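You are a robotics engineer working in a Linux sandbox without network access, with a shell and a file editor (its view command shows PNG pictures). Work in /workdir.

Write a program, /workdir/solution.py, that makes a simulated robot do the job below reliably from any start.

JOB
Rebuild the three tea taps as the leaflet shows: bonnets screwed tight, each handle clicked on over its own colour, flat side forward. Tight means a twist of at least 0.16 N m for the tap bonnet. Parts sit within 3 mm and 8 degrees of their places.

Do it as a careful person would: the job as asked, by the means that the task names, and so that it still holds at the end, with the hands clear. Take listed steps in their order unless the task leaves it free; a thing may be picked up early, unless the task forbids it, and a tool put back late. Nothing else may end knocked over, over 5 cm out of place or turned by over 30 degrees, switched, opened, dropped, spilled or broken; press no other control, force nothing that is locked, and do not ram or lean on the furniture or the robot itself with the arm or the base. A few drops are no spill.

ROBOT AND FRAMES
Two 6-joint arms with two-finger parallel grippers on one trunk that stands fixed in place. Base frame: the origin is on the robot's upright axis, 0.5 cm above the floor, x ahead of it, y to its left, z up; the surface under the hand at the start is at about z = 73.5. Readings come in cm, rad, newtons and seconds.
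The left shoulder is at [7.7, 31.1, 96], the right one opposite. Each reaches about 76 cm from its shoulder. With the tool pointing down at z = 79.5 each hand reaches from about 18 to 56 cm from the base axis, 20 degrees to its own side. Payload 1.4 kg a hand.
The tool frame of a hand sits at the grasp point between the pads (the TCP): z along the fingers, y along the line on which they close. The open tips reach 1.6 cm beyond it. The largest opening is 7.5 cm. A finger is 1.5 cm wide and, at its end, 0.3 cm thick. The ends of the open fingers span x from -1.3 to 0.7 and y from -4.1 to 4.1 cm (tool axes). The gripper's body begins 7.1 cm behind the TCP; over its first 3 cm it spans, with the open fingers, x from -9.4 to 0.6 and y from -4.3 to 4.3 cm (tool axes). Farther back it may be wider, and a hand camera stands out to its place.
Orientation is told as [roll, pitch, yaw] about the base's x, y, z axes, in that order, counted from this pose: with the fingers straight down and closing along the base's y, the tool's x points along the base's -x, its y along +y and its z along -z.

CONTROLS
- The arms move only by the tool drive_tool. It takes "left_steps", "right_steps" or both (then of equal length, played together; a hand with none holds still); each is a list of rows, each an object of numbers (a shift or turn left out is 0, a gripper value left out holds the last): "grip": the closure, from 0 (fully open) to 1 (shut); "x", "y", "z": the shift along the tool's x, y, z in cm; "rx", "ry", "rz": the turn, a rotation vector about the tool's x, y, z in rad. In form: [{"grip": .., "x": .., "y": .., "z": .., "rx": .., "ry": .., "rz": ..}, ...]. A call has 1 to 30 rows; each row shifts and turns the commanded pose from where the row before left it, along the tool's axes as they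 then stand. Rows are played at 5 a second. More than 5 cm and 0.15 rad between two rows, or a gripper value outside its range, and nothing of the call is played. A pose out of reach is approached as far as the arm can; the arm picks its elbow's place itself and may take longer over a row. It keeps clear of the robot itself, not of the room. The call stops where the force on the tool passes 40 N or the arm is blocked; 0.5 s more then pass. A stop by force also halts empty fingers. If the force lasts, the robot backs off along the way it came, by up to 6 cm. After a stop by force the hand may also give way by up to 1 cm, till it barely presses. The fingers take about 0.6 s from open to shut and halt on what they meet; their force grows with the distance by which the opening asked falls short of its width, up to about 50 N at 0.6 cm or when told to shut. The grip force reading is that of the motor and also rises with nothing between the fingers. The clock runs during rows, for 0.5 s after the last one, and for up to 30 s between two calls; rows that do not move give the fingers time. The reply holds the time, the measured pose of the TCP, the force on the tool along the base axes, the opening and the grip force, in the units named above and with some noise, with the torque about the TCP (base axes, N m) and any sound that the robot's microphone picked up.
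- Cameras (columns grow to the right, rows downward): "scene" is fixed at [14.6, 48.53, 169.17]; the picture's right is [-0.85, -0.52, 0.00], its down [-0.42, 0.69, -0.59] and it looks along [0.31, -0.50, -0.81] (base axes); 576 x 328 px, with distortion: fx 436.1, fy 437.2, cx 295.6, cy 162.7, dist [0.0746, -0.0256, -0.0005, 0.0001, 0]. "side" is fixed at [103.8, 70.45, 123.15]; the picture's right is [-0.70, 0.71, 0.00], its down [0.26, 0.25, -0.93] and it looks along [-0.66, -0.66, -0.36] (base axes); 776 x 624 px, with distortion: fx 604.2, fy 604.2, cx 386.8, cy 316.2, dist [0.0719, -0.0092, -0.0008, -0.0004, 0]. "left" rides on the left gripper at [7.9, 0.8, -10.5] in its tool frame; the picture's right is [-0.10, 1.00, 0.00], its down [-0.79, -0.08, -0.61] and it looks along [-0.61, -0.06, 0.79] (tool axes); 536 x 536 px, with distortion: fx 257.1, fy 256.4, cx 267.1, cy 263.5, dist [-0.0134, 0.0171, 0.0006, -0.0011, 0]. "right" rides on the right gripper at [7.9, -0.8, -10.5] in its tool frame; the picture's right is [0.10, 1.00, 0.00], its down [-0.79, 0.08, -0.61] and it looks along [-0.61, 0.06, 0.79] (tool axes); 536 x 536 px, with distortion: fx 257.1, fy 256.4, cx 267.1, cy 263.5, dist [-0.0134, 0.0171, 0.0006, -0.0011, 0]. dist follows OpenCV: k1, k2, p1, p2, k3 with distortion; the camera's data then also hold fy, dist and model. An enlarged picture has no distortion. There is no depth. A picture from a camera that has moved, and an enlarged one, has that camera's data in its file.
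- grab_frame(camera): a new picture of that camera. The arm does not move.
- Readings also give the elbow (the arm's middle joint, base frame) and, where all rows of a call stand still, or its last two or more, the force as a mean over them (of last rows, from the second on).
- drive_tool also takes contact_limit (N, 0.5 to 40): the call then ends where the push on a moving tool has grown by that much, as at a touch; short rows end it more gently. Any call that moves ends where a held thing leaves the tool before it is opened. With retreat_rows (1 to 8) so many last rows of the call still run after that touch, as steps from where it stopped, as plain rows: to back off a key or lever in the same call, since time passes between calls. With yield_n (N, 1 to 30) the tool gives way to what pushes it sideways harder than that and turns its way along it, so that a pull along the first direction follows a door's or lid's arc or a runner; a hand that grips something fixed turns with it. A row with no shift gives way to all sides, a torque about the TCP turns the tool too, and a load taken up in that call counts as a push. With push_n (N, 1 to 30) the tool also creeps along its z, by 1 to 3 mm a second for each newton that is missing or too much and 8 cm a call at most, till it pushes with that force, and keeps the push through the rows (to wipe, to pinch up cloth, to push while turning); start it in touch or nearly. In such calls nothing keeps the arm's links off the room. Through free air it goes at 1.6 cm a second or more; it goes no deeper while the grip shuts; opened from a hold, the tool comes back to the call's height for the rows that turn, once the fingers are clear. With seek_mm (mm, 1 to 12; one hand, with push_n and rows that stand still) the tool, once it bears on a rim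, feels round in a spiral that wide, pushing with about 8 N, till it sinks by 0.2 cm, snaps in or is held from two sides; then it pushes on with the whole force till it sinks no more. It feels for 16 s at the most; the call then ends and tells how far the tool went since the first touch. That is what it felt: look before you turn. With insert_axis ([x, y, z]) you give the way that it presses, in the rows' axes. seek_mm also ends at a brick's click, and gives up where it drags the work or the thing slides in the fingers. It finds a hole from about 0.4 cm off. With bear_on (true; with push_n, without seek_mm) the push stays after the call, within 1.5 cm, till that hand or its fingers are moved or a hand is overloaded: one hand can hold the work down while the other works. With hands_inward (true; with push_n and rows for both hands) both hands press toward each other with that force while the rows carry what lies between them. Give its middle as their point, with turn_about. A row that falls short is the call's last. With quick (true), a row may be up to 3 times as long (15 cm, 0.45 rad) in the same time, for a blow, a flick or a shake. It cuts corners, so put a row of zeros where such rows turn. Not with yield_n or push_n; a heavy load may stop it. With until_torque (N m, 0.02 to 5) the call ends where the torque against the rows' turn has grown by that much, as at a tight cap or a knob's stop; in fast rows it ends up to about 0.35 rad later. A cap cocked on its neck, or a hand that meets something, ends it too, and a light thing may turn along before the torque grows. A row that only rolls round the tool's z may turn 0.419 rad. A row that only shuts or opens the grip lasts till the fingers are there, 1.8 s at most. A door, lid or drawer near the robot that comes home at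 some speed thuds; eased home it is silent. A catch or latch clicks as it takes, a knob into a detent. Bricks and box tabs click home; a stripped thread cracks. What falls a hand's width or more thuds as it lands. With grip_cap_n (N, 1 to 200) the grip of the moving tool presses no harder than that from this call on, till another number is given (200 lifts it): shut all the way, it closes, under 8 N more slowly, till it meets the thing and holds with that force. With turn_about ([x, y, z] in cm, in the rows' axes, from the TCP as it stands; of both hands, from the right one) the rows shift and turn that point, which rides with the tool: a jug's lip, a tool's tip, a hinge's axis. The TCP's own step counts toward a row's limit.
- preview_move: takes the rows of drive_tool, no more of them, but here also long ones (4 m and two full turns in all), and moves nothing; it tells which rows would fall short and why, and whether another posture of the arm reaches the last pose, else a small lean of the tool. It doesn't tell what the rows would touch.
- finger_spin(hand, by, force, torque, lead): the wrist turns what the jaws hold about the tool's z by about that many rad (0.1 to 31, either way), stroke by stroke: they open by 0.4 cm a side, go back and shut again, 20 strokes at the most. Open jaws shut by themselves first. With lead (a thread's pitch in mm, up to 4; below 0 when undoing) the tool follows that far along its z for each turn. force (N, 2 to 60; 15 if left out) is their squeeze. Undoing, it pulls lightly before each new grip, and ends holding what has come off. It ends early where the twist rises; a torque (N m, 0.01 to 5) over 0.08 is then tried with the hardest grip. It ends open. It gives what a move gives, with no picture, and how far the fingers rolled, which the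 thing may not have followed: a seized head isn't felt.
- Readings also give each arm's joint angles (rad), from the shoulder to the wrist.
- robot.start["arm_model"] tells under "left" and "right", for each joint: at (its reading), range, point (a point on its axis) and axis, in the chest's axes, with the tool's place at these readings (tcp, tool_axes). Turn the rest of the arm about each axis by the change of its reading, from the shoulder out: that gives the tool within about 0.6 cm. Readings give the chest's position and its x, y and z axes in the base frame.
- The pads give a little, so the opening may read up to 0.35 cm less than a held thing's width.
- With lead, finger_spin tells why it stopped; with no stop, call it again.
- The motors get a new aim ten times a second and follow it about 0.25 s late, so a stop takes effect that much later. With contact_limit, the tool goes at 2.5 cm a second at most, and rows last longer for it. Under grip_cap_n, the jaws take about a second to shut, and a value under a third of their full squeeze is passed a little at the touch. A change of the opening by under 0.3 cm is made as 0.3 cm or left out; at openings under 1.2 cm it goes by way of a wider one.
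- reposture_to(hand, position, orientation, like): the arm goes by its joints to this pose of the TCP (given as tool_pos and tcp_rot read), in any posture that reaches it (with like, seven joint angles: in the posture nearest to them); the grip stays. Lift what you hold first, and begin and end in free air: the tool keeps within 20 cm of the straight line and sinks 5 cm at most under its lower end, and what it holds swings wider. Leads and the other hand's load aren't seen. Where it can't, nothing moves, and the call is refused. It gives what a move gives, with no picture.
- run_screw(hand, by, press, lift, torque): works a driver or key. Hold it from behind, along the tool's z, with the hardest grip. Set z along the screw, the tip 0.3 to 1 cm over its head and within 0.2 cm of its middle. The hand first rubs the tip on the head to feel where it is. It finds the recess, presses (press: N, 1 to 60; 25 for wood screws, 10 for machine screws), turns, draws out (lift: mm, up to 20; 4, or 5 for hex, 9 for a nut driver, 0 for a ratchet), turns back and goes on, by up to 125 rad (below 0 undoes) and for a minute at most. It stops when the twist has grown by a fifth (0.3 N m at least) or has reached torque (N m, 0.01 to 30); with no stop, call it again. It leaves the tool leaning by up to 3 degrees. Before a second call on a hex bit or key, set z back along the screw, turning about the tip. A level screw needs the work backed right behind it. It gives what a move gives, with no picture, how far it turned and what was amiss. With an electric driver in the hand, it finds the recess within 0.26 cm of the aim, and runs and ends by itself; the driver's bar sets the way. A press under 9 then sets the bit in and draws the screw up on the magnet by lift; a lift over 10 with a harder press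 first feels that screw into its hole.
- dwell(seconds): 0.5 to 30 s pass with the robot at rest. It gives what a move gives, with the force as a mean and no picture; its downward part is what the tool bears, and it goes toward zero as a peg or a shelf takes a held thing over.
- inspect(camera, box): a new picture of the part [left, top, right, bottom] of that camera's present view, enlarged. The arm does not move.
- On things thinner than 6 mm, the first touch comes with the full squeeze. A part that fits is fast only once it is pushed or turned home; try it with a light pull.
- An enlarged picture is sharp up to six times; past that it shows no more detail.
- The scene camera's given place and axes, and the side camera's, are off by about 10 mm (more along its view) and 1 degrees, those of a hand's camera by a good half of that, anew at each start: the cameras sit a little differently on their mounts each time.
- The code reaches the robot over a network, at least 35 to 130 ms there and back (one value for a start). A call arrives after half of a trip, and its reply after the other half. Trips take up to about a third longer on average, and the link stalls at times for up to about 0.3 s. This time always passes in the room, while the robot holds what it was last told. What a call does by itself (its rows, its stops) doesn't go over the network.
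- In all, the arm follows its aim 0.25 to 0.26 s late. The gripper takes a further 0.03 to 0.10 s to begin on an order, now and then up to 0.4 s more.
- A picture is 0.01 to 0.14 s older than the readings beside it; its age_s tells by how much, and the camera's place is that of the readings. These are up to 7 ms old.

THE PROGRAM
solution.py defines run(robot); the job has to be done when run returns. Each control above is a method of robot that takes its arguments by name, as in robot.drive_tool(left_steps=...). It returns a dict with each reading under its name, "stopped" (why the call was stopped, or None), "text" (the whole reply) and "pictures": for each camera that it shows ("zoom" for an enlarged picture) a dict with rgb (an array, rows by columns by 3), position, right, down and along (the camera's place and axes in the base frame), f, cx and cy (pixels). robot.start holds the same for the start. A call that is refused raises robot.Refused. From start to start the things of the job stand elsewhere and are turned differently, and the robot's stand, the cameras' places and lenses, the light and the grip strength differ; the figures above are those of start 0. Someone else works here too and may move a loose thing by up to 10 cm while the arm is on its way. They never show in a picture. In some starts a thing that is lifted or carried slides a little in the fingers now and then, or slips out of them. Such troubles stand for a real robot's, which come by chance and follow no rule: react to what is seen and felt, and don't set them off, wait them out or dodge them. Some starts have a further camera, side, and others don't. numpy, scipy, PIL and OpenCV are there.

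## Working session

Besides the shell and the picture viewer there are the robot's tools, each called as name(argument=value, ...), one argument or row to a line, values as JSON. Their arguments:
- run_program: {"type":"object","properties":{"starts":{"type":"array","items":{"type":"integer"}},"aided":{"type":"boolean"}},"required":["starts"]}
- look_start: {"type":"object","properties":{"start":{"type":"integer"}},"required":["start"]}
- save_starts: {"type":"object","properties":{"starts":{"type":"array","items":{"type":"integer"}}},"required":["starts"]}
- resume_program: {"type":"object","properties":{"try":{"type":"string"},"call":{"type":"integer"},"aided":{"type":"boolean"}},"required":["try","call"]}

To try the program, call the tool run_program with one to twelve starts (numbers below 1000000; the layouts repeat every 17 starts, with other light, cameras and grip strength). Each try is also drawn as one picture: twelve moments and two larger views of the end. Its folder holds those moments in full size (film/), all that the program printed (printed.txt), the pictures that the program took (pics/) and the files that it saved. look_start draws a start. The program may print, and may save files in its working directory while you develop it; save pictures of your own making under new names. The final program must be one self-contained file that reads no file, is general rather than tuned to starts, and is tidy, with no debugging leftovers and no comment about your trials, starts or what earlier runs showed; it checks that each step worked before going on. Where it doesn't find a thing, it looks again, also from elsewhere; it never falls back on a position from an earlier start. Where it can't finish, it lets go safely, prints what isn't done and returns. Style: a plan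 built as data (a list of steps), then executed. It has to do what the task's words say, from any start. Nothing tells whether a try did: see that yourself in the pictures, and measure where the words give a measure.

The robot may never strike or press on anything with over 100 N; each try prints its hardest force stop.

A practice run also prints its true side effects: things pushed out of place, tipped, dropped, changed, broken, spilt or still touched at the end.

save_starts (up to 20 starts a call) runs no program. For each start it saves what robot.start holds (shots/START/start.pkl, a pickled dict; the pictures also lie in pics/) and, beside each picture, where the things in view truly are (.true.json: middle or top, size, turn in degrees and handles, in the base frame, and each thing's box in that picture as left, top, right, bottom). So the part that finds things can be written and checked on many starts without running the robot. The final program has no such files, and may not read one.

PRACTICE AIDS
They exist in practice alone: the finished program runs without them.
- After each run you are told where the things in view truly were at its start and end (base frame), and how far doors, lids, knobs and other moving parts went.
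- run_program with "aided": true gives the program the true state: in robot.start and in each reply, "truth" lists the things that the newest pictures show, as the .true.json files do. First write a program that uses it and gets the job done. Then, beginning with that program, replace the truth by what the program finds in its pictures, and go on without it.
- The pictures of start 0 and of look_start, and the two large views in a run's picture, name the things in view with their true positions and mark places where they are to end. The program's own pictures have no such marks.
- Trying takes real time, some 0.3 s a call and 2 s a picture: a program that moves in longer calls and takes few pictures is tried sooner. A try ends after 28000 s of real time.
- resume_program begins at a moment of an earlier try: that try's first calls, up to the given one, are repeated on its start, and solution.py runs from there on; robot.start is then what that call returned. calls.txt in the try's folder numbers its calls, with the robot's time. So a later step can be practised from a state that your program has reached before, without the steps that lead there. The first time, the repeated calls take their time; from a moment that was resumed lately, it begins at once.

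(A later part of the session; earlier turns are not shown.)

```bash
cd /workdir && cat dev/m9_job.py dev/devlog.py dev/old/x4_stem.py
```

```text
from m7_work import *  #dev

# ---------------------------------------------------------------- the job

Step = namedtuple("Step", "action part tap")
PLAN = [
    Step("survey", None, None),
    *(Step(action, "plug", tap) for tap in reversed(TAPS) for action in ("fit", "seat")),
    *(Step("fit", "stem", tap) for tap in reversed(TAPS)),
    *(Step("fit", "spring", tap) for tap in reversed(TAPS)),
    *(Step(action, "bonnet", tap) for tap in TAPS for action in ("fit", "tighten")),
    *(Step(action, "handle", tap) for tap in TAPS for action in ("fit", "click")),
]
ATTEMPTS = 4
CALIBRATION_POSES = ((32, 25, 96, 0, -5), (34, 30, 92, 0, -15), (30, 20, 94, -20, -10))
SURVEY_POSES = ((34, 18, 98, 0, 25), (38, 26, 100, 0, 20), (36, 8, 100, -10, 20), (42, 20, 96, 0, 20), (30, 30, 102, 0, 15))


class Job:
    def __init__(self, robot):
        self.robot = robot
        self.parts = [Part(name, kind.board, pose((kind.column, y, BOARD_TOP[kind.board])))
                      for name, kind in KINDS.items() for y in BOARD_ROWS]
        self.hands = [Hand(robot, side, self.parts) for side in ("left", "right")]

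    def use(self, hand):
        for other in self.hands:
            if other is not hand:
                other.park()
        return hand

    def easiest(self, costs_of):
        """The hand, tilt and spin with the least cost; the other hand makes room."""
        costs, hand = min(((costs_of(hand) + TILT_COSTS, hand) for hand in self.hands), key=lambda pair: pair[0].min())
        if not np.isfinite(costs.min()):
            raise Trouble("no hand reaches it")
        say('   EASIEST', hand.side, np.array(cheapest(costs)) / DEG, costs.min())  #dev
        return self.use(hand), *cheapest(costs)

    def part_in(self, name, tap):
        return next((part for part in self.parts if (part.name, part.tap) == (name, tap)), None)

    def survey(self, *_):
        """Finds the cameras' mounts, the stand, the boards and the handles' colours."""
        for hand, board in zip(self.hands, BOARD_TOP):
            for spot in CALIBRATION_POSES:
                hand.stand_at(*spot, FULL_OPENING)
                if hand.calibrate():
                    break
            else:
                raise Trouble(f"the {hand.side} camera does not show its fingers")
            missing = [board, "stand"]
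            for spot in SURVEY_POSES:
                self.use(hand).stand_at(*spot, 0)
                view = hand.picture()
                missing = [name for name in missing if not hand.find(name, view)]
                if not missing:
                    break
            else:
                raise Trouble(f"the {missing[0]} is not found")
        for hand, other in itertools.permutations(self.hands):
            for name, at in list(other.places.items()):
                hand.places.setdefault(name, hand.places["stand"] @ inv(other.places["stand"]) @ at)
        self.read_colours(self.hands[1])
        dev_scene(self)  #dev

    def read_colours(self, hand):
        handles = [part for part in self.parts if part.name == "handle"]
        spots = [(0, y, z) for y in (-0.7, 0, 0.7) for z in np.linspace(1, 6, 8)]
        seen = hand.colours(np.vstack([carry(hand.where(part), spots) for part in handles]))
        seen = np.median(seen.reshape(len(handles), -1, 3), axis=1)
        order = max(itertools.permutations(TAPS), key=lambda order: (unit(seen) * unit([TINTS[c] for c in order])).sum())
        say('colours', order, seen.ravel())  #dev
        for part, colour in zip(handles, order):
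            part.colour = colour

    def fetch(self, name, tap):
        """Takes up the spare part that is easiest to bring to a tap."""
        spares = [part for part in self.parts if part.name == name and not part.tap and part.colour in ("any", tap)]
        spares = [part for part in spares if part.on or dev_lost(self, part)]  #dev
        if not spares: raise Trouble('no spare')  #dev
        options = []
        for hand in self.hands:
            putting = hand.tap_costs(spares[0], tap, [grip_on(spares[0], tilt, 0) for tilt in TILTS]).min(1)
            options += [(hand.grip_costs(part, hand.where(part)) + 1.5 * putting[:, None] + TILT_COSTS, hand, part)
                        for part in spares]
        costs, hand, part = min(options, key=lambda option: option[0].min())
        if not np.isfinite(costs.min()):
            raise Trouble(f"no hand can bring a {name} to the {tap} tap")
        say('   FETCH', hand.side, self.parts.index(part), np.array(cheapest(costs)) / DEG, costs.min())  #dev
        self.use(hand).pick(part, grip_on(part, *cheapest(costs)))
        return hand

    def fit(self, name, tap):
        """Brings a part to its tap."""
        hand = next((hand for hand in self.hands if hand.held), None) or self.fetch(name, tap)
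        part = hand.held
        hand.put_in(tap)
        hand.look("stand")
        part.at = in_tap(tap, part.at[2, 3], yaw_of(part.at))
        seen = hand.see_resting(part)
        say('   NOW', seen, part.at[:3, 3], lean_of(part.at) / DEG, yaw_of(part.at) / DEG)  #dev
        if name == "plug":
            say('   tint', hand.colours(carry(hand.places['stand'], [(0, TAPS[tap], 9.5), (0, TAPS[tap], 10.5)])).ravel())  #dev
            if not seen:
                part.at = in_tap(tap, part.kind.seat)
        elif not seen:
            hand.lose(part, f"did not stay in the {tap} tap")

    def seat(self, name, tap):
        """Pushes a plug that stands proud down into its tap."""
        part = self.part_in(name, tap)
        if part.at[2, 3] > part.kind.seat + 0.3:
            hand, tilt, spin = self.easiest(lambda hand: hand.grip_costs(part, hand.places["stand"] @ in_tap(tap, 9)))
            left = hand.poke(tap, part.kind.seat + 2, tilt, spin, 14)
            say('   POKED', left)  #dev
            if left > 0.5:
                raise Trouble(f"the plug sticks in the {tap} tap")
        part.at = in_tap(tap, part.kind.seat)

    def tighten(self, name, tap):
        part, count = self.part_in(name, tap), 10
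        part.at = in_tap(tap, part.at[2, 3])

        def stroke_costs(hand):
            costs = hand.grip_costs(part, hand.where(part))
            return np.max([np.roll(costs, k, axis=1) for k in range(count)], axis=0)

        hand, tilt, spin = self.easiest(stroke_costs)
        tight = hand.screw(part, tilt, spin, np.ptp(SPINS[:count]))
        hand.look("stand")
        hand.see_resting(part)
        say('   TIGHT', tight, part.at[:3, 3], lean_of(part.at) / DEG)  #dev
        if not tight or part.at[2, 3] > part.kind.seat + 0.35:
            raise Trouble(f"the bonnet of the {tap} tap is not tight")

    def click(self, name, tap):
        part = self.part_in(name, tap)
        straight = part.at @ flat_pose(0, 0, 0, -wrap(yaw_of(part.at), np.pi))
        hand, tilt, spin = self.easiest(
            lambda hand: sum(hand.grip_costs(part, hand.places["stand"] @ at) for at in (part.at, straight)))
        hand.straighten(part, grip_on(part, tilt, spin))
        hand.look("stand")
        hand.see_resting(part)
        say('   CLICKED', part.clicked, part.at[:3, 3], lean_of(part.at) / DEG, yaw_of(part.at) / DEG)  #dev
        if not part.clicked or abs(wrap(yaw_of(part.at), np.pi)) > 5 * DEG:
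            raise Trouble(f"the {tap} handle is not clicked on straight")

    def carry_out(self, step):
        """Tries a step a few times. Gives what went wrong, or None."""
        for attempt in range(ATTEMPTS):
            note_step(self, step, attempt)  #dev
            try:
                for hand in self.hands if attempt else ():
                    hand.back_off()
                return getattr(self, step.action)(step.part, step.tap)
            except (Trouble, self.robot.Refused) as trouble:
                problem = str(trouble)
                say('TROUBLE', len(LOG) - 1, problem)  #dev
        return problem


def run(robot):
    job, undone = Job(robot), []
    for step in PLAN:
        if dev_skip(job, step): continue  #dev
        if any(failed.tap in (None, step.tap) for failed in undone) or any(hand.held for hand in job.hands):
            undone.append(step)
        elif problem := job.carry_out(step):
            print(problem)
            undone.append(step)
    for hand in job.hands:
        hand.back_off()
        hand.park()
    print("Not done:", len(undone))
import pickle as _pk, time as _tm
np.set_printoptions(precision=2, suppress=True, linewidth=200)
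LOG = []
SNAPS = {}
RESUME = None
def say(*a):
    open('out.txt', 'a').write(' '.join('%.2f' % x if isinstance(x, (float, np.floating)) else str(x) for x in a) + '\n')
class Budget(BaseException): pass
def note_move(arm, reply):
    if not hasattr(arm, 'aim'): return
    if len(LOG) > 2800: raise Budget()
    r = {a: b for a, b in reply.items() if a not in ('pictures', 'text')}
    LOG.append(dict(kind='move', side=arm.side, aim=arm.aim, read=arm.posture, skew=arm.skew, q=arm.angles, sag=arm.sag, r=r))
    if r.get('heard') or r['stopped']: say('   !!', len(LOG) - 1, r['time'], r['stopped'], r.get('heard'))
def _pack(reply):
    p = dict(list(reply['pictures'].values())[0]); p['rgb'] = cv2.imencode('.jpg', np.asarray(p['rgb']), [cv2.IMWRITE_JPEG_QUALITY, 95, cv2.IMWRITE_JPEG_SAMPLING_FACTOR, cv2.IMWRITE_JPEG_SAMPLING_FACTOR_444])[1]
    return p
def note_pic(arm, reply, **k):
    LOG.append(dict(kind='pic', side=arm.side, pic=_pack(reply), read=arm.posture, skew=arm.skew, w=arm.opening, truth=reply.get('truth'), **k))
def save_log():
    _pk.dump(LOG, open('log.pkl', 'wb')); _pk.dump(SNAPS, open('snaps.pkl', 'wb'))
    say('END calls', len(LOG), 'cpu', _tm.process_time())
def note_fit(what, fit):
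    next(e for e in LOG[::-1] if e['kind'] == 'pic')['fits'].append((what, fit.pose, fit.support))
def true_near(part, at):
    T = [t for t in next(e for e in LOG[::-1] if e['kind'] == 'pic')['truth'] or [] if part.name in t['name']]
    if not T: return ''
    c = carry(at, part.middle); t = min(T, key=lambda t: norm(c - t['centre']))
    return 'TRUE %s tilt %s yaw %s d %s' % (t['centre'], t['tilt'], t['yaw'], (c - t['centre']).round(1))
def note_step(job, step, attempt):
    say('STEP', PLAN.index(step), 'call', len(LOG), *step, 'attempt', attempt)
    SNAPS[len(LOG)] = _pk.dumps((PLAN.index(step), [{**vars(p), "kind": 0} for p in job.parts], [{k: v for k, v in vars(h).items() if k not in ('robot', 'parts', 'wide', 'chain')} for h in job.hands],
        {k: ({c: {**p, 'rgb': np.shape(p['rgb'])} for c, p in v.items()} if k == 'pictures' else v) for k, v in job.robot.start.items()}))
def dev_skip(job, step):
    global RESUME
    if not RESUME: return False
    if PLAN.index(step) < RESUME[0]: return True
    for p, d in zip(job.parts, RESUME[1]): vars(p).update({**d, 'kind': p.kind})
    for h, d in zip(job.hands, RESUME[2]): vars(h).update(d)
    RESUME = None
def dev_scene(job):
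    for h in job.hands: h.park(); h.stand_at(16, 54, 100, 65, 0)
    for cam in ('scene', 'side'):
        if cam not in job.robot.start['pictures']: continue
        v = View(job.robot.start['pictures'][cam])
        for y in (-30, 0, 30):
            px = v.project(carry(inv(v.stated), [(x, y + d, 74) for x in (30, 72) for d in (-17, 17)]))
            r = job.robot.inspect(camera=cam, box=[int(e) for e in (*np.maximum(px.min(0), 0), *np.minimum(px.max(0), v.size))])
            LOG.append(dict(kind='scene', cam=cam, y=y, pic=_pack(r), truth=r.get('truth'), places=dict(job.hands[0].places), parts=[(p.name, p.on, p.at, p.colour) for p in job.parts]))
    say('SCENE', len(LOG) - 1)
    for h in job.hands: h.stand_at(30, 33, 97, 0, 20)
def dev_lost(job, part):
    if not getattr(part, 'noted', 0):
        part.noted = 1; say('LOST', part.name, part.at[:3, 3]); dev_scene(job)
        for h in job.hands:
            for spot in ((38, 26, 96, 0, 10), (36, 6, 96, -10, 10)):
                h.stand_at(*spot, 0); h.look('stand')
            h.park()
    return False
PLAN[:] = [s for s in PLAN if s.action == 'survey' or (s.action == 'fit' and s.part in('plug', 'stem'))]
ATTEMPTS = 1
def dev_scene(job): pass
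Z0 = []
def tr(spot):
    T = [t for t in LOG[-1]['r'].get('truth') or [] if 'plug' in t['name']]
    T = [t for t in T if norm(spot - t['centre']) < 5]
    if not T: return 0, 0, 0
    t = T[0]
    return t['centre'][2] - Z0[0], int(t['yaw']), t['tilt']
def fit(self, name, tap):
    if not Z0: Z0.append(next(t['centre'][2] for t in self.robot.start['truth'] if 'plug' in t['name']) - 1.2)
    for p in self.parts[:3]: p.kind = p.kind._replace(squeeze={'green': 10, 'yellow': 25, 'red': 35}[tap])
    for p in self.parts[3:6]: p.kind = p.kind._replace(squeeze=45, hold=2.2)
    hand = self.fetch(name, tap); part = hand.held; kind = part.kind
    yaw = SPINS[hand.tap_costs(part, tap, [inv(part.at)]).argmin()]
    goal = lambda z, a=0: in_tap(tap, z, yaw + a) @ inv(part.at)
    G = lambda z, a=0: hand.places['stand'] @ goal(z, a)
    clear = 9.7 if name == 'plug' else 12.0
    hand.travel(G(clear + 3))
    hand.must_see("stand"); hand.see_held()
    hand.servo("stand", goal(clear + 0.45), part.at[:3, 3])
    hand.see_held()
    spot = carry(hand.places['stand'], (0, TAPS[tap], 9))
    def press(z, most):
        push = 0
        for k in range(24):
            left = (hand.tool - G(z))[2, 3]
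            if left < 0.08 or push > most: break
            hand.follow([raised(G(z), max(left - 0.3, 0))], push=push)
            say('P  push', int(push), (hand.tool - G(0))[2, 3], int(hand.force[2]), *tr(spot))
            push = push + 2 if left - (hand.tool - G(z))[2, 3] < 0.1 else max(push - 1, 0)
        hand.follow([hand.tool])
    if name == 'stem':
        press(8.9, 16)
    else:
        left = hand.lower(G(8.6), 2)
        say('P lowered', left, hand.opening, *tr(spot))
        if left > 0.3 and tap == 'green':
            part.on = 'stand'
            hand.grip(2.5, kind.squeeze); say('P open', hand.opening, *tr(spot))
            for k in range(6):
                ph = (k + np.linspace(0, 1, 21)[1:]) * np.pi
                hand.follow([pose((0.12 + 0.02 * k) * turn(UP * 4.3 * a)[0]) @ G(9.0, 35 * DEG * np.sin(a)) for a in ph])
                say('P  cage', *tr(spot))
                if tr(spot)[0] < 8: break
            part.on = hand.side
        elif left > 0.3 and tap == 'yellow':
            r = self.robot.drive_tool(**{hand.side + '_steps': [{}] * 2}, push_n=8, seek_mm=3, insert_axis=(-hand.aim[2, :3]).tolist())
            hand.take(r); hand.aim = hand.read
            say('P  seek', (hand.tool - G(0))[:3, 3], *tr(spot), r['text'][:0], r['stopped'])
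            say([l for l in r['text'].split('\n') if 'seek' in l or 'felt' in l or 'touch' in l])
        elif left > 0.3:
            press(8.55, 14)
    hand.let_go('stand', tap); say('P END', *tr(spot)); part.at = in_tap(tap, kind.seat)
Job.fit = fit
```

```bash
cd /workdir && cat dev/m1_geom.py dev/m2_shape.py dev/m4_vision.py; cat dev/build.py dev/brief.py; ls; ls runs 2>/dev/null | tail -30
```

```text
import functools
import itertools
import re
from collections import namedtuple

import cv2
import numpy as np
from scipy.spatial import ConvexHull
from scipy.spatial.transform import Rotation

# ---------------------------------------------------------------- poses
# A pose is a 4 x 4 matrix, a twist is (shift, rotation vector); lengths are in cm.

UP = np.array([0.0, 0.0, 1.0])
TOOL_DOWN = np.diag([-1.0, 1.0, -1.0])
DEG = np.pi / 180
norm, inv = np.linalg.norm, np.linalg.inv


def unit(v):
    return v / np.maximum(norm(v, axis=-1, keepdims=True), 1e-12)


def wrap(angle, period=2 * np.pi):
    return (angle + period / 2) % period - period / 2


def turn(vector):
    return cv2.Rodrigues(np.asarray(vector, float))[0]


def turn_vector(rotation):
    return Rotation.from_matrix(rotation).as_rotvec()


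def pose(place=(0, 0, 0), rotation=np.eye(3)):
    out = np.eye(4)
    out[:3, :3], out[:3, 3] = rotation, place
    return out


def flat_pose(x, y, z, yaw=0.0):
    return pose((x, y, z), turn(UP * yaw))


def raised(p, height):
    return pose(UP * height) @ p


def about(point, rotation):
    """The motion that turns things about a point."""
    return pose(point - rotation @ point, rotation)


def carry(p, points):
    return np.asarray(points, float) @ p[:3, :3].T + p[:3, 3]


def from_twist(twist):
    return pose(twist[:3], turn(twist[3:]))


def to_twist(p):
    return np.r_[p[:3, 3], turn_vector(p[:3, :3])]


def yaw_of(p):
    return np.arctan2(-p[0, 1], p[1, 1])


def lean_of(p):
    """Angle between a pose's z and the z of the frame that it is given in."""
    return np.arccos(np.clip(p[2, 2], -1, 1))


def align(a, b):
    """The least rotation that takes the unit vector a to b."""
    axis = np.cross(a, b)
    return turn(unit(axis) * np.arctan2(norm(axis), a @ b))


def spread(shift, angle, frame=np.eye(4)):
    """Covariance of a twist that has these deviations along and about the axes of frame."""
    rotation, place = frame[:3, :3], frame[:3, 3]
    adjoint = np.zeros((6, 6))
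    adjoint[:3, :3] = adjoint[3:, 3:] = rotation
    adjoint[:3, 3:] = np.cross(place, rotation.T).T
    root = adjoint * np.r_[np.broadcast_to(shift, 3), np.broadcast_to(angle, 3)]
    return root @ root.T

from m1_geom import *  #dev

# ---------------------------------------------------------------- shapes
# A shape is a set of solids. Seen from a point, it gives the edges that a picture should show:
# rows of place, tangent, outward direction and the tint that fades across the edge.

TINTS = {"red": (1, -0.5, -0.5), "yellow": (0.5, 0.5, -1), "green": (-0.6, 1, -0.4),
         "blue": (-1, 0, 1), "black": (-1, -1, -1), "bright": (1, 1, 1), "any": (0, 0, 0)}


def edge_rows(places, tangents, outward, tint):
    rows = np.empty((len(places), 12))
    rows[:, :3], rows[:, 3:6], rows[:, 6:9], rows[:, 9:] = places, tangents, outward, TINTS[tint]
    return rows


def line_edge(a, b, outward, tint, step):
    a, b = np.asarray(a, float), np.asarray(b, float)
    count = int(norm(b - a) / step + 0.5)
    share = (np.arange(count)[:, None] + 0.5) / max(count, 1)
    return edge_rows(a + share * (b - a), unit(b - a), outward, tint)


def arc_edge(radius, z, first, last, outward, tint, step):
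    count = int(abs(last - first) * radius / step + 0.5)
    angle = first + (np.arange(count) + 0.5) / max(count, 1) * (last - first)
    radial = np.c_[np.cos(angle), np.sin(angle), np.zeros(count)]
    return edge_rows(radial * radius + UP * z, radial[:, [1, 0, 2]] * (-1, 1, 0),
                     radial * outward[0] + UP * outward[1], tint)


class Lathe:
    """A turned solid. profile: (radius, z) from the bottom up; creases: profile index -> tint
    above that ring; holes: (radius, tint) of rings that show on the top face."""

    def __init__(self, profile, tint, creases=None, holes=()):
        self.profile = np.array([(0, profile[0][1]), *profile, (0, profile[-1][1])], float)
        self.tint, self.creases, self.holes = tint, creases or {}, holes
        self.normals = unit(np.diff(self.profile, axis=0)[:, ::-1] * (1, -1))

    def edges(self, eye, step):
        if self.tint is None:
            return []
        heading, reach = np.arctan2(eye[1], eye[0]), np.hypot(eye[0], eye[1])
        (radius, z), (side, rise) = self.profile[:-1].T, self.normals.T
        facing = np.arccos(np.clip((side * radius + rise * (z - eye[2])) / (side * reach + 1e-9), -1, 1))
        rows = []
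        for k, half in enumerate(facing):
            for sign in (1, -1) if 0 < half < np.pi else ():
                angle = heading + sign * half
                axes = np.array([(np.cos(angle), np.sin(angle), 0), UP])
                rows.append(line_edge(*self.profile[k:k + 2] @ axes, self.normals[k] @ axes, self.tint, step))
        for k in range(1, len(facing)):
            below, above = self.normals[k - 1:k + 1]
            near, far = sorted(facing[k - 1:k + 1])
            for sign in (1, -1) if below[0] * above[1] > below[1] * above[0] else ():
                rows.append(arc_edge(*self.profile[k], heading + sign * near, heading + sign * far,
                                     below + above, self.tint, step))
            if k - 1 in self.creases:
                rows.append(arc_edge(*self.profile[k], heading - 0.9 * near, heading + 0.9 * near,
                                     unit(self.profile[k - 1] - self.profile[k]), self.creases[k - 1], step))
        for hole, tint in self.holes if eye[2] - self.profile[-1, 1] > 0.15 * reach else ():
            rows.append(arc_edge(hole, self.profile[-1, 1], 0, 2 * np.pi, (1, 0), tint, step))
        return rows

    def hides(self, places, eye, margin):
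        low, high = self.profile[:-1], self.profile[1:]
        tall = high[:, 1] - low[:, 1] > 1e-6
        low, high = low[tall], high[tall]
        way = eye - places
        climb = np.where(abs(way[:, 2:]) < 1e-9, 1e-9, way[:, 2:])
        ends = np.array([low[:, 1], high[:, 1]])
        ends[0, 0] -= margin
        ends[1, -1] += margin
        first, last = np.clip(np.sort((ends[:, None] - places[:, 2:]) / climb, axis=0), 0, 1)
        slope = (high[:, 0] - low[:, 0]) / (high[:, 1] - low[:, 1])
        start, growth = low[:, 0] + margin + slope * (places[:, 2:] - low[:, 1]), slope * climb
        a = (way[:, :2] ** 2).sum(1, keepdims=True) - growth ** 2
        b = (way[:, :2] * places[:, :2]).sum(1, keepdims=True) - start * growth
        c = (places[:, :2] ** 2).sum(1, keepdims=True) - start ** 2
        t = np.array([first, last, np.clip(-b / np.maximum(a, 1e-9), first, last)])
        return ((((a * t + 2 * b) * t + c).min(0) < 0) & (last > first)).any(1)

    def distance(self, places):
        flat = np.c_[norm(places[:, :2], axis=1), places[:, 2]]
        offset, way = flat[:, None] - self.profile[:-1], np.diff(self.profile, axis=0)
        share = np.clip((offset * way).sum(2) / (way ** 2).sum(1), 0, 1)
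        inside = flat[:, 0] < np.interp(flat[:, 1], self.profile[1:-1, 1], self.profile[1:-1, 0], 0, 0)
        return norm(offset - share[..., None] * way, axis=2).min(1) * np.where(inside, -1, 1)

    def corners(self):
        angle = np.arange(16) * np.pi / 8
        return np.array([(r * np.cos(a), r * np.sin(a), z) for r, z in self.profile[1:-1] for a in angle])


class Coil(Lathe):
    """A wire wound round z. climb: (turns, z) along it. It hides things as a full cylinder would."""

    def __init__(self, radius, wire, climb):
        turns, heights = np.transpose(climb)
        super().__init__([(radius + wire, heights[0] - wire), (radius + wire, heights[-1] + wire)], "any")
        self.radius, self.wire, self.turns, self.heights = radius, wire, turns, heights

    def edges(self, eye, step):
        along = np.arange(0, self.turns[-1], 1.5 * step / (2 * np.pi * self.radius))
        radial = np.c_[np.cos(2 * np.pi * along), np.sin(2 * np.pi * along), 0 * along]
        core = radial * self.radius + UP * np.interp(along, self.turns, self.heights)[:, None]
        tangent, to_eye = unit(np.gradient(core, axis=0)), unit(eye - core)
        nearest_turn = abs(along - (self.turns[-1] if eye[2] > self.heights.mean() else 0)) < 0.9
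        front = nearest_turn | (radial @ unit(eye * (1, 1, 0)) > 0.2)
        side = unit(np.cross(tangent, to_eye))
        return [edge_rows(core + sign * self.wire * side, tangent, sign * side, "any")[front] for sign in (1, -1)]

    def hides(self, places, eye, margin):
        own = (margin < 0) & (abs(self.distance(places)) < 2.1 * self.wire)
        return super().hides(places, eye, margin) & ~own


class Block:
    """A convex solid given by its corners; with a tint, its outline shows."""

    def __init__(self, corners, tint=None):
        self.points, self.tint = np.array(corners, float), tint
        hull = ConvexHull(self.points)
        self.faces = hull.equations
        self.ridges = [(face, other, np.delete(hull.simplices[face], k))
                       for face, others in enumerate(hull.neighbors) for k, other in enumerate(others)]

    def edges(self, eye, step):
        front = self.faces[:, :3] @ eye + self.faces[:, 3] > 0
        return [line_edge(*self.points[ends], self.faces[face, :3] + self.faces[other, :3], self.tint, step)
                for face, other, ends in self.ridges if self.tint and front[face] and not front[other]]

    def hides(self, places, eye, margin):
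        height = places @ self.faces[:, :3].T + self.faces[:, 3] - margin
        rate = (eye - places) @ self.faces[:, :3].T + 1e-12
        t = -height / rate
        return np.where(rate < 0, t, 0).max(1).clip(0) < np.where(rate > 0, t, 1).min(1).clip(None, 1)

    def distance(self, places):
        return (places @ self.faces[:, :3].T + self.faces[:, 3]).max(1)

    def corners(self):
        return self.points


class Union:
    """Solids of one colour, of which only the common outline shows."""

    def __init__(self, *solids):
        self.solids = solids

    def edges(self, eye, step):
        out = []
        for solid in self.solids:
            rows = np.vstack([np.empty((0, 12)), *solid.edges(eye, step)])
            behind = eye + 2 * (rows[:, :3] + 0.04 * unit(rows[:, 6:9]) - eye)
            rest = shape_of(*(other for other in self.solids if other is not solid))
            out.append(rows[~hidden(rest, behind, eye, 0)])
        return out

    def hides(self, places, eye, margin):
        return hidden(shape_of(*self.solids), places, eye, margin)

    def distance(self, places):
        return distance_to(shape_of(*self.solids), places)

    def corners(self):
        return np.vstack([solid.corners() for solid in self.solids])


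def box(xs, ys, zs, tint=None):
    return Block(list(itertools.product(xs, ys, zs)), tint)


def placed(shape, at):
    """A shape is a list of (solid, pose); this gives it in the frame in which it stands at `at`."""
    return [(solid, at @ p) for solid, p in shape]


def shape_of(*solids):
    return [(solid, np.eye(4)) for solid in solids]


def hidden(shape, places, eye, margin):
    out = np.zeros(len(places), bool)
    for solid, p in shape:
        back = inv(p)
        out |= solid.hides(carry(back, places), carry(back, eye), margin)
    return out


@functools.cache
def ball_round(solid):
    corners = solid.corners()
    middle = (corners.min(0) + corners.max(0)) / 2
    return middle, norm(corners - middle, axis=1).max()


def distance_to(shape, places, limit=4.0):
    out = np.full(len(places), limit)
    for solid, p in shape:
        middle, radius = ball_round(solid)
        near = np.flatnonzero(((places - carry(p, middle)) ** 2).sum(1) < (radius + limit) ** 2)
        if len(near):
            out[near] = np.minimum(out[near], solid.distance(carry(inv(p), places[near])))
    return out


def corners_of(shape):
    return np.vstack([np.empty((0, 3))] + [carry(p, solid.corners()) for solid, p in shape])


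def edges_of(shape, eye, pitch, others=()):
    """Edges of a shape that are seen from eye, about pitch (rad) apart and clear of other shapes."""
    out = [np.empty((0, 12))]
    for solid, p in shape:
        local = carry(inv(p), eye)
        for rows in solid.edges(local, pitch * max(norm(local), 8)):
            rows[:, :9] = (rows[:, :9].reshape(-1, 3) @ p[:3, :3].T).reshape(-1, 9)
            rows[:, :3] += p[:3, 3]
            out.append(rows)
    rows = np.vstack(out)
    rows = rows[~hidden(shape, rows[:, :3], eye, -0.03)]
    return rows[~hidden(others, rows[:, :3], eye, 0.08)]

from m3_things import *  #dev

# ---------------------------------------------------------------- fitting shapes to pictures

Fit = namedtuple("Fit", "pose cov support count")
Sight = namedtuple("Sight", "view camera others")


class View:
    """A picture without distortion. The camera's frame is right, down, along."""

    def __init__(self, picture):
        self.rgb = np.asarray(picture["rgb"])
        self.f, self.centre = picture["f"], np.array([picture["cx"], picture["cy"]]) - 0.3
        self.size = np.array(self.rgb.shape[1::-1])
        axes = np.array([picture["right"], picture["down"], picture["along"]]).T
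        self.stated = pose(picture["position"], Rotation.from_matrix(axes).as_matrix())
        self.smooth = cv2.GaussianBlur(self.rgb.astype(np.float32), (0, 0), 0.7)
        self.slopes = [cv2.Sobel(self.smooth, -1, *order, scale=0.125) for order in ((1, 0), (0, 1))]

    def project(self, points):
        return self.f * points[..., :2] / np.maximum(points[..., 2:], 1e-3) + self.centre

    def rays(self, pixels):
        flat = (np.asarray(pixels, float) - self.centre) / self.f
        return unit(np.concatenate([flat, np.ones_like(flat[..., :1])], -1))

    def shows(self, pixels, border=2):
        return ((pixels > border) & (pixels < self.size - 1 - border)).all(-1)

    def strength(self, pixels, normals, tints):
        """For a row of pixels per edge: the slope across that edge, and how much it looks like it."""
        gx, gy = (cv2.remap(slope, pixels.astype(np.float32), None, cv2.INTER_LINEAR) for slope in self.slopes)
        nx, ny = normals[:, 0, None, None], normals[:, 1, None, None]
        across = gx * nx + gy * ny
        size, sideways = norm(across, axis=2) + 1e-6, norm(gy * nx - gx * ny, axis=2)
        fading = -np.einsum("ijk,ik->ij", across, unit(tints)) / size
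        sense = np.where(tints.any(1)[:, None], np.clip(fading * 5 + 0.3, 0, 1), 1)
        straight = np.clip(1.5 - 2 * sideways / size, 0, 1)
        return size, sense * straight * size ** 2 / (size ** 2 + 25) * (0.7 + 0.3 * size / (size + 25))


class Trace:
    """The edges of a shape at a pose as one sight should show them."""

    def __init__(self, shape, at, sight, spacing):
        self.view, lens = sight.view, inv(sight.camera) @ at
        rows = edges_of(shape, inv(lens)[:3, 3], spacing / self.view.f, placed(sight.others, inv(at)))
        rows = rows[self.view.shows(self.view.project(carry(lens, rows[:, :3])), 3)]
        self.places, self.tints = rows[:, :3], rows[:, 9:]
        points = carry(lens, self.places)
        self.pixels = self.view.project(points)
        plane = np.cross(points, rows[:, 3:6] @ lens[:3, :3].T)
        plane *= np.where((plane * (rows[:, 6:9] @ lens[:3, :3].T)).sum(1, keepdims=True) < 0, -1, 1)
        plane /= norm(plane[:, :2], axis=1, keepdims=True) + 1e-12
        self.normals = plane[:, :2]
        pull = plane @ lens[:3, :3] * self.view.f / points[:, 2:]
        self.jacobian = np.c_[pull, np.cross(self.places, pull)]

    def profile(self, reach):
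        offsets = np.arange(-reach, reach + 1.0)
        pixels = self.pixels[:, None] + self.normals[:, None] * offsets[:, None]
        return self.view.strength(pixels, self.normals, self.tints)

    def peaks(self, reach):
        """Offsets (px, outward) and scores of the picture's edges that lie across each edge."""
        size, score = self.profile(reach)
        before, here, after = size[:, :-2], size[:, 1:-1], size[:, 2:]
        score = score[:, 1:-1] * ((here >= before) & (here > after))
        nearby = cv2.dilate(size, np.ones((1, 9)))[:, 1:-1]
        offsets = np.arange(1 - reach, reach) + (0.5 * (after - before) / (2 * here - before - after + 1e-9)).clip(-1, 1)
        return offsets, score * np.clip(3 * here / nearby - 0.3, 0, 1)


def refine(shape, guess, cov, sights, start=None, blurs=(5, 3, 1.6, 1.0), spacing=4):
    """Pulls a shape's edges onto the pictures' edges, from coarse to fine; guess and cov are the prior."""
    at, prior = guess if start is None else start, inv(cov)
    for blur in blurs:
        traces = [t for t in (Trace(shape, at, sight, spacing) for sight in sights) if len(t.pixels)]
        if not traces:
            return Fit(guess, cov, 0.0, 0)
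        offsets, scores = (np.vstack(part) for part in zip(*(t.peaks(int(3 * blur + 4)) for t in traces)))
        jacobian = np.vstack([t.jacobian for t in traces])
        gone, step = to_twist(inv(guess) @ at), np.zeros(6)
        for width in np.linspace(1.2, 0.8, 6) * blur:
            weights = scores * np.exp(-0.5 * ((offsets - (jacobian @ step)[:, None]) / width) ** 2)
            total = weights.sum(1)
            target = (weights * offsets).sum(1) / (total + 1e-9)
            trust = total / (total + 0.3) / (1.5 * width) ** 2
            information = jacobian.T @ (jacobian * trust[:, None]) + prior
            step = np.linalg.solve(information, jacobian.T @ (trust * target) - prior @ gone)
        at = at @ from_twist(step)
    near = np.exp(-0.5 * ((offsets - (jacobian @ step)[:, None]) / 1.2) ** 2)
    return Fit(at, inv(information), float((scores * near).max(1).mean()), len(jacobian))


def slide(shape, guess, sight, reach, best=3):
    """Poses that best overlay the picture when the shape's image slides by up to reach pixels."""
    trace = Trace(shape, guess, sight, 6)
    if len(trace.pixels) < 8:
        return []
    pick = slice(None, None, 1 + len(trace.pixels) // 400)
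    line = np.arange(-reach, reach + 1, 2.0)
    shifts = np.dstack(np.meshgrid(line, line)).reshape(-1, 2)
    score = sight.view.strength(trace.pixels[pick, None] + shifts, trace.normals[pick], trace.tints[pick])[1]
    score = cv2.GaussianBlur(score.mean(0).reshape(len(line), -1), (0, 0), 1.0)
    tops = np.where(score == cv2.dilate(score, np.ones((3, 3))), score, 0).ravel()
    middle = trace.pixels.mean(0)
    swings = [align(sight.view.rays(middle), sight.view.rays(middle + shifts[k])) for k in np.argsort(-tops)[:best]]
    return [sight.camera @ pose(rotation=swing) @ inv(sight.camera) @ guess for swing in swings]


def locate(shape, guess, cov, sight, reach):
    """The best fit of a shape whose image may lie up to reach pixels from the guess."""
    def merit(fit):
        gone = to_twist(inv(guess) @ fit.pose)
        return fit.support - 0.015 * np.sqrt(gone @ inv(cov) @ gone)

    fits = [refine(shape, guess, cov, [sight], start, spacing=6) for start in [guess, *slide(shape, guess, sight, reach)]]
    return refine(shape, guess, cov, [sight], max(fits, key=merit).pose, (2, 1.2, 0.8))


def chroma(rgb):
    """Colour apart from brightness."""
    return (rgb - rgb.mean(-1, keepdims=True)) / (rgb.mean(-1, keepdims=True) + 25)


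def match_pattern(sight, pattern, z, yaws, best=3):
    """Level poses at which a flat pattern of (xs, ys, tint) patches best matches the picture."""
    cells = np.moveaxis(np.mgrid[15:90:0.5, -65:65:0.5, z:z + 1:2][..., 0], 0, -1)
    pixels = sight.view.project(carry(inv(sight.camera), cells))
    seen = chroma(cv2.remap(sight.view.smooth, pixels.astype(np.float32), None, cv2.INTER_LINEAR))
    inside = sight.view.shows(pixels)
    seen[~inside] = np.median(seen[inside], axis=0)
    spots, scores = np.moveaxis(np.mgrid[-18:18.1:0.5, -18:18.1:0.5], 0, -1), []
    for yaw in yaws:
        x, y = np.moveaxis(spots @ turn(UP * yaw)[:2, :2], -1, 0)
        mask, model = np.zeros(x.shape, bool), np.zeros(x.shape + (3,))
        for xs, ys, tint in pattern:
            within = (xs[0] < x) & (x < xs[1]) & (ys[0] < y) & (y < ys[1])
            mask[within], model[within] = True, TINTS[tint]
        model[mask] -= model[mask].mean(0)
        agreement = sum(cv2.filter2D(seen[..., k], -1, model[..., k]) for k in range(3)) / norm(model)
        variance = cv2.filter2D(seen ** 2, -1, mask * 1.0) - cv2.filter2D(seen, -1, mask * 1.0) ** 2 / mask.sum()
        scores.append(agreement / np.sqrt(variance.sum(-1) + 0.01 * mask.sum()))
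    scores, found = np.array(scores), []
    for _ in range(best):
        k, i, j = np.unravel_index(scores.argmax(), scores.shape)
        found.append(flat_pose(*cells[i, j], yaws[k]))
        scores[:, norm(cells - cells[i, j], axis=-1) < 5] = -1
    return found
"""python3 dev/build.py [final | dev | experiment.py] [RUN CALL]: joins the modules into solution.py (with RUN CALL: for resume_program)"""
import sys,glob,re,pickle,base64
D='/workdir/dev/';mode=sys.argv[1] if len(sys.argv)>1 else 'dev'
out=[]
for f in sorted(glob.glob(D+'m[0-9]*.py')):
    L=[l for l in open(f).read().split('\n') if not re.match(r'from m\d\w* import \*',l)]
    if mode=='final': L=[l for l in L if not l.endswith('#dev')]
    out.append('\n'.join(L).strip('\n'))
    if mode!='final' and f.endswith('m1_geom.py'): out.append(open(D+'devlog.py').read())
if mode not in('final','dev'): out.append(open(D+mode).read())
if len(sys.argv)>2:
    s=pickle.load(open(f'/workdir/runs/{sys.argv[2]}/snaps.pkl','rb'))[int(sys.argv[3])]
    out.append('import base64\nRESUME=_pk.loads(base64.b64decode(%r))'%base64.b64encode(s))
if mode!='final': out.append('''_run=run
class _Proxy:
    def __init__(s,r,start): s._r=r;s.start=start
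    def __getattr__(s,k): return getattr(s._r,k)
def run(robot):
    import traceback
    if RESUME:
        st=RESUME[3]
        for p in st['pictures'].values(): p['rgb']=np.zeros(p['rgb'],np.uint8)
        robot=_Proxy(robot,st)
    try: _run(robot)
    except (Exception,Budget): say(traceback.format_exc());print(traceback.format_exc()[-600:])
    finally: save_log()''')
open('/workdir/solution.py','w').write('\n\n\n'.join(out)+'\n')
compile(open('/workdir/solution.py').read(),'solution.py','exec')
"""brief.py RUN... : one line per step"""
import sys,re,glob
only=[a[1:] for a in sys.argv[1:] if a[0]=='+']
for pat in [a for a in sys.argv[1:] if a[0]!='+']:
  for d in sorted(glob.glob(f'/workdir/runs/{pat}')):
    print('==',d.split('/')[-1]);line=''
    def flush():
        if line and (not only or any(o in line for o in only)): print(re.sub(r'\[ ','[',re.sub(' +',' ',line)).replace(' 0.',' .').replace('e0.','e.').replace('-0.','-.').replace('[0.','[.'))
    for l in open(d+'/out.txt'):
        w=l.replace(' board','').split()
        if not w: continue
        if w[0]=='STEP': flush();line=f'{w[3]} {w[4]} {w[5]} {w[6]}'+(f' #{w[8]}' if w[8]!='0' else '')+':'
        elif w[0]=='tw': line+=' %d'%round(100*float(w[6]))
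        elif w[0]=='STROKE': line+=' |'+w[1]+':'
        elif w[0]=='push': line+=' p'+w[2]
        elif w[0]=='wig': line+=' w'+w[2]
        elif w[0]=='look' and float(w[3])<.45: line+=f' LOOK{w[1]}={w[3]}'
        elif w[0]=='examine': m=re.search(r' (\d\.\d\d) (\d+) moved',l);line+=' e'+m.group(1)
        elif w[0]=='!!': line+=' !!'+' '.join(w[3:])[:70].replace('None','')
        elif w[0].isupper() or w[0] in('askew','Traceback'): line+=' '+l.strip().replace(' True','')
    flush()
dev
mont.py
pics
runs
shots
solution.py
start0
t.py
tmp
006_start34
007_start0
007_start13
008_start0
008_start11
008_start3
009_start0
010_start0
010_start17
010_start34
011_start0
011_start1
011_start12
011_start15
011_start3
011_start34
012_start2
012_start4
012_start5
012_start6
013_start2
013_start5
013_start6
014_start2
014_start4
014_start5
014_start6
015_start0
015_start5
015_start6
```

```bash
cd /workdir && cat dev/offl.py dev/util.py dev/v.py; for d in runs/015*; do echo == $d; grep -E '^(P|STEP)' $d/out.txt | awk '{ if ($1=="STEP") printf "\n%s %s:", $5,$6; else if ($2=="push") printf " (%s z%s F%s p%s)", $3,$4,$5,$6; else printf " [%s]", $0 }' | grep stem | cut -c1-700; done
```

```text
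import sys;sys.path.insert(0,'/workdir/dev')
from v import *
def sight_of(e,but):
    P=mkparts(e);tool=e['read']@e['skew'];o=placed(hand_shape(round(e['w'],1)),tool)
    fr={**e['places'],e['side']:tool}
    for n,at in e['places'].items():
        if n!=but: o+=placed(FIXTURE_SHAPES[n],at)
    for k,p in enumerate(P):
        if k!=but and p.on in fr and p.on!=but: o+=placed(p.shape,fr[p.on]@p.at)
    return Sight(view(e),tool@e['mount'],o),P,fr
def exams(pat):
    for d in sorted(glob.glob('/workdir/runs/'+pat)):
        L=log(d.split('/')[-1])
        for i,e in enumerate(L):
            if e['kind']=='pic' and e['fits'] and isinstance(e['fits'][0][0],int): yield d.split('/')[-1],i,e,e['fits'][0][0]
import pickle,numpy as np,cv2,glob,sys,os
sys.path.insert(0,'/workdir')
from PIL import Image
np.set_printoptions(precision=3,suppress=True,linewidth=200)
def pics(d): return [e for e in pickle.load(open(f'/workdir/runs/{d}/log.pkl','rb')) if e['kind']=='pic']
def show(ims,out='a',cols=3,labels=None,flip=True,h=None):
    L=[]
    for k,i in enumerate(ims):
        i=np.ascontiguousarray(i[::-1,::-1] if flip else i).copy()
        if h: i=cv2.resize(i,(int(i.shape[1]*h/i.shape[0]),h),interpolation=cv2.INTER_AREA if h<i.shape[0] else cv2.INTER_CUBIC)
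        if labels is not None:
            cv2.putText(i,str(labels[k]),(4,16),0,.5,(0,0,0),3);cv2.putText(i,str(labels[k]),(4,16),0,.5,(255,255,0),1)
        L.append(i)
    W=max(i.shape[1] for i in L);H=max(i.shape[0] for i in L);cols=min(cols,len(L));M=np.zeros((H*((len(L)+cols-1)//cols),W*cols,3),np.uint8)
    for k,i in enumerate(L): M[k//cols*H:k//cols*H+i.shape[0],k%cols*W:k%cols*W+i.shape[1]]=i
    Image.fromarray(M).save(f'/workdir/tmp/{out}.png')
def overlay(view,shape,at,cam,others=(),col=(0,255,0),k=1,im=None,spacing=4):
    from m4_vision import Trace,Sight
    if im is None: im=cv2.resize(view.rgb,None,fx=k,fy=k,interpolation=cv2.INTER_CUBIC)
    t=Trace(shape,at,Sight(view,cam,others),spacing)
    for p in t.pixels: cv2.circle(im,tuple((((p+.5)*k-.5)*16).astype(int).tolist()),10,col,-1,cv2.LINE_AA,4)
    return im
def undist(p):
    K=np.array([[p['f'],0,p['cx']-.3],[0,p.get('fy',p['f']),p['cy']-.3],[0,0,1]]);K2=K.copy();K2[1,1]=p['f']
    return {**p,'rgb':cv2.undistort(p['rgb'],K,np.array(p['dist'],float),None,K2)}
def plot(series,out='a',W=1400,H=170):
    ims=[]
    for S in series:
        im=np.full((H,W,3),255,np.uint8);lo=min(np.min(s) for s in S);hi=max(np.max(s) for s in S)+1e-9
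        Y=lambda s:H-8-(np.array(s)-lo)/(hi-lo)*(H-16)
        cv2.line(im,(0,int(Y(0))),(W,int(Y(0))),(200,200,200));cv2.line(im,(0,H-1),(W,H-1),(0,0,0))
        for s,c in zip(S,[(0,0,255),(255,0,0),(0,160,0),(0,0,0)]):
            p=np.c_[np.linspace(50,W-5,len(s)),Y(s)].astype(np.int32);cv2.polylines(im,[p],False,c,1,cv2.LINE_AA)
            for q in p: cv2.circle(im,tuple(q.tolist()),2,c,-1)
        cv2.putText(im,'%.3g'%hi,(0,14),0,.4,(0,0,0));cv2.putText(im,'%.3g'%lo,(0,H-6),0,.4,(0,0,0));ims.append(im)
    Image.fromarray(np.vstack(ims)).save(f'/workdir/tmp/{out}.png')
def log(d):
    L=pickle.load(open(glob.glob(f'/workdir/runs/{d}')[0]+'/log.pkl','rb'))
    return L
def rgb(e):
    r=e['pic']['rgb'];return r if r.ndim==3 else cv2.imdecode(r,1)
def view(e):
    from m4_vision import View
    return View({**e['pic'],'rgb':rgb(e)})
def scatter(sets,out='a',S=400,cols=3):
    ims=[]
    for pts,lim in sets:
        im=np.full((S,S,3),255,np.uint8);cv2.line(im,(0,S//2),(S,S//2),(180,)*3);cv2.line(im,(S//2,0),(S//2,S),(180,)*3);cv2.line(im,(0,S),(S,0),(220,)*3);cv2.rectangle(im,(0,0),(S-1,S-1),(0,0,0))
        for P,c in zip(pts,[(0,0,255),(255,0,0),(0,160,0),(0,0,0)]):
            for x,y in P: cv2.circle(im,(int(S/2+x/lim*S/2),int(S/2-y/lim*S/2)),2,c,-1)
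        cv2.putText(im,'+-%g'%lim,(3,14),0,.4,(0,0,0));ims.append(im)
    show(ims,out,cols,flip=False)
"""v.py run idx... [-h H] [-c cols] [-n]: pictures of a log with their fits"""
import sys;sys.path.insert(0,'/workdir/dev')
from util import *
from m4_vision import *
def mkparts(e):
    P=[]
    for n,on,at,c in e['parts']:
        p=Part(n,on,at);p.colour=c;P.append(p)
    return P
def draw(e,plain=False):
    v=view(e);im=v.rgb.copy();tool=e['read']@e['skew'];cam=tool@e['mount'];P=mkparts(e)
    H=placed(hand_shape(round(e['w'],1)),tool)
    for what,at,sup in ([] if plain else e['fits']):
        sh=P[what].shape if isinstance(what,int) else FIXTURE_SHAPES[what]+[s for p in P if p.on==what for s in placed(p.shape,p.at)]
        overlay(v,sh,at,cam,H,im=im,spacing=7)
    if not plain: overlay(v,hand_shape(e['w']),tool,cam,col=(255,255,0),im=im,spacing=9)
    return im
if __name__=='__main__':
    a=sys.argv[1:];o={}
    for k in('-h','-c'):
        if k in a: i=a.index(k);o[k]=int(a[i+1]);del a[i:i+2]
    plain='-n' in a;a=[x for x in a if x!='-n']
    ims=[];lab=[]
    for x in a:
        if '_' in x: L=log(x);continue
        i=int(x)
        while L[i]['kind']!='pic': i+=1
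        ims.append(draw(L[i],plain));lab.append(i)
    show(ims,cols=o.get('-c',4),labels=lab,h=o.get('-h',360))
== runs/015_start0
== runs/015_start5
== runs/015_start6
```

View /workdir/start0/pics/000_scene.png

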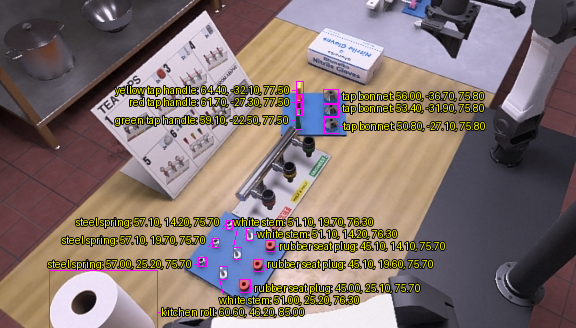

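```bash
cd /workdir && for d in runs/015*; do echo == $d; grep -E '^(P|STEP)' $d/out.txt | awk '{ if ($1=="STEP") printf "\n%s %s %s:", $4, $6,$7; else if ($2=="push") printf " (%s %s F%s p%s)", $3,$4,$5,$6; else printf " [%s]", $0 }' | cut -c1-620; echo; done
```

```text
== runs/015_start0

0 None None:
10 plug green: [P END 9.20 -84 4]
135 plug yellow: [P END 8.90 -97 33]
256 plug red: [P END 9.10 -71 12]

== runs/015_start5

0 None None:
11 plug green: [P END 7.80 -88 8]
133 plug yellow: [P END 8.70 -85 22]
255 plug red: [P END 8.30 -87 7]

== runs/015_start6

0 None None:
10 plug green: [P END 8.80 -63 23]
136 plug yellow: [P END 8.80 -78 23]
261 plug red: [P END 9.20 -107 136]
```

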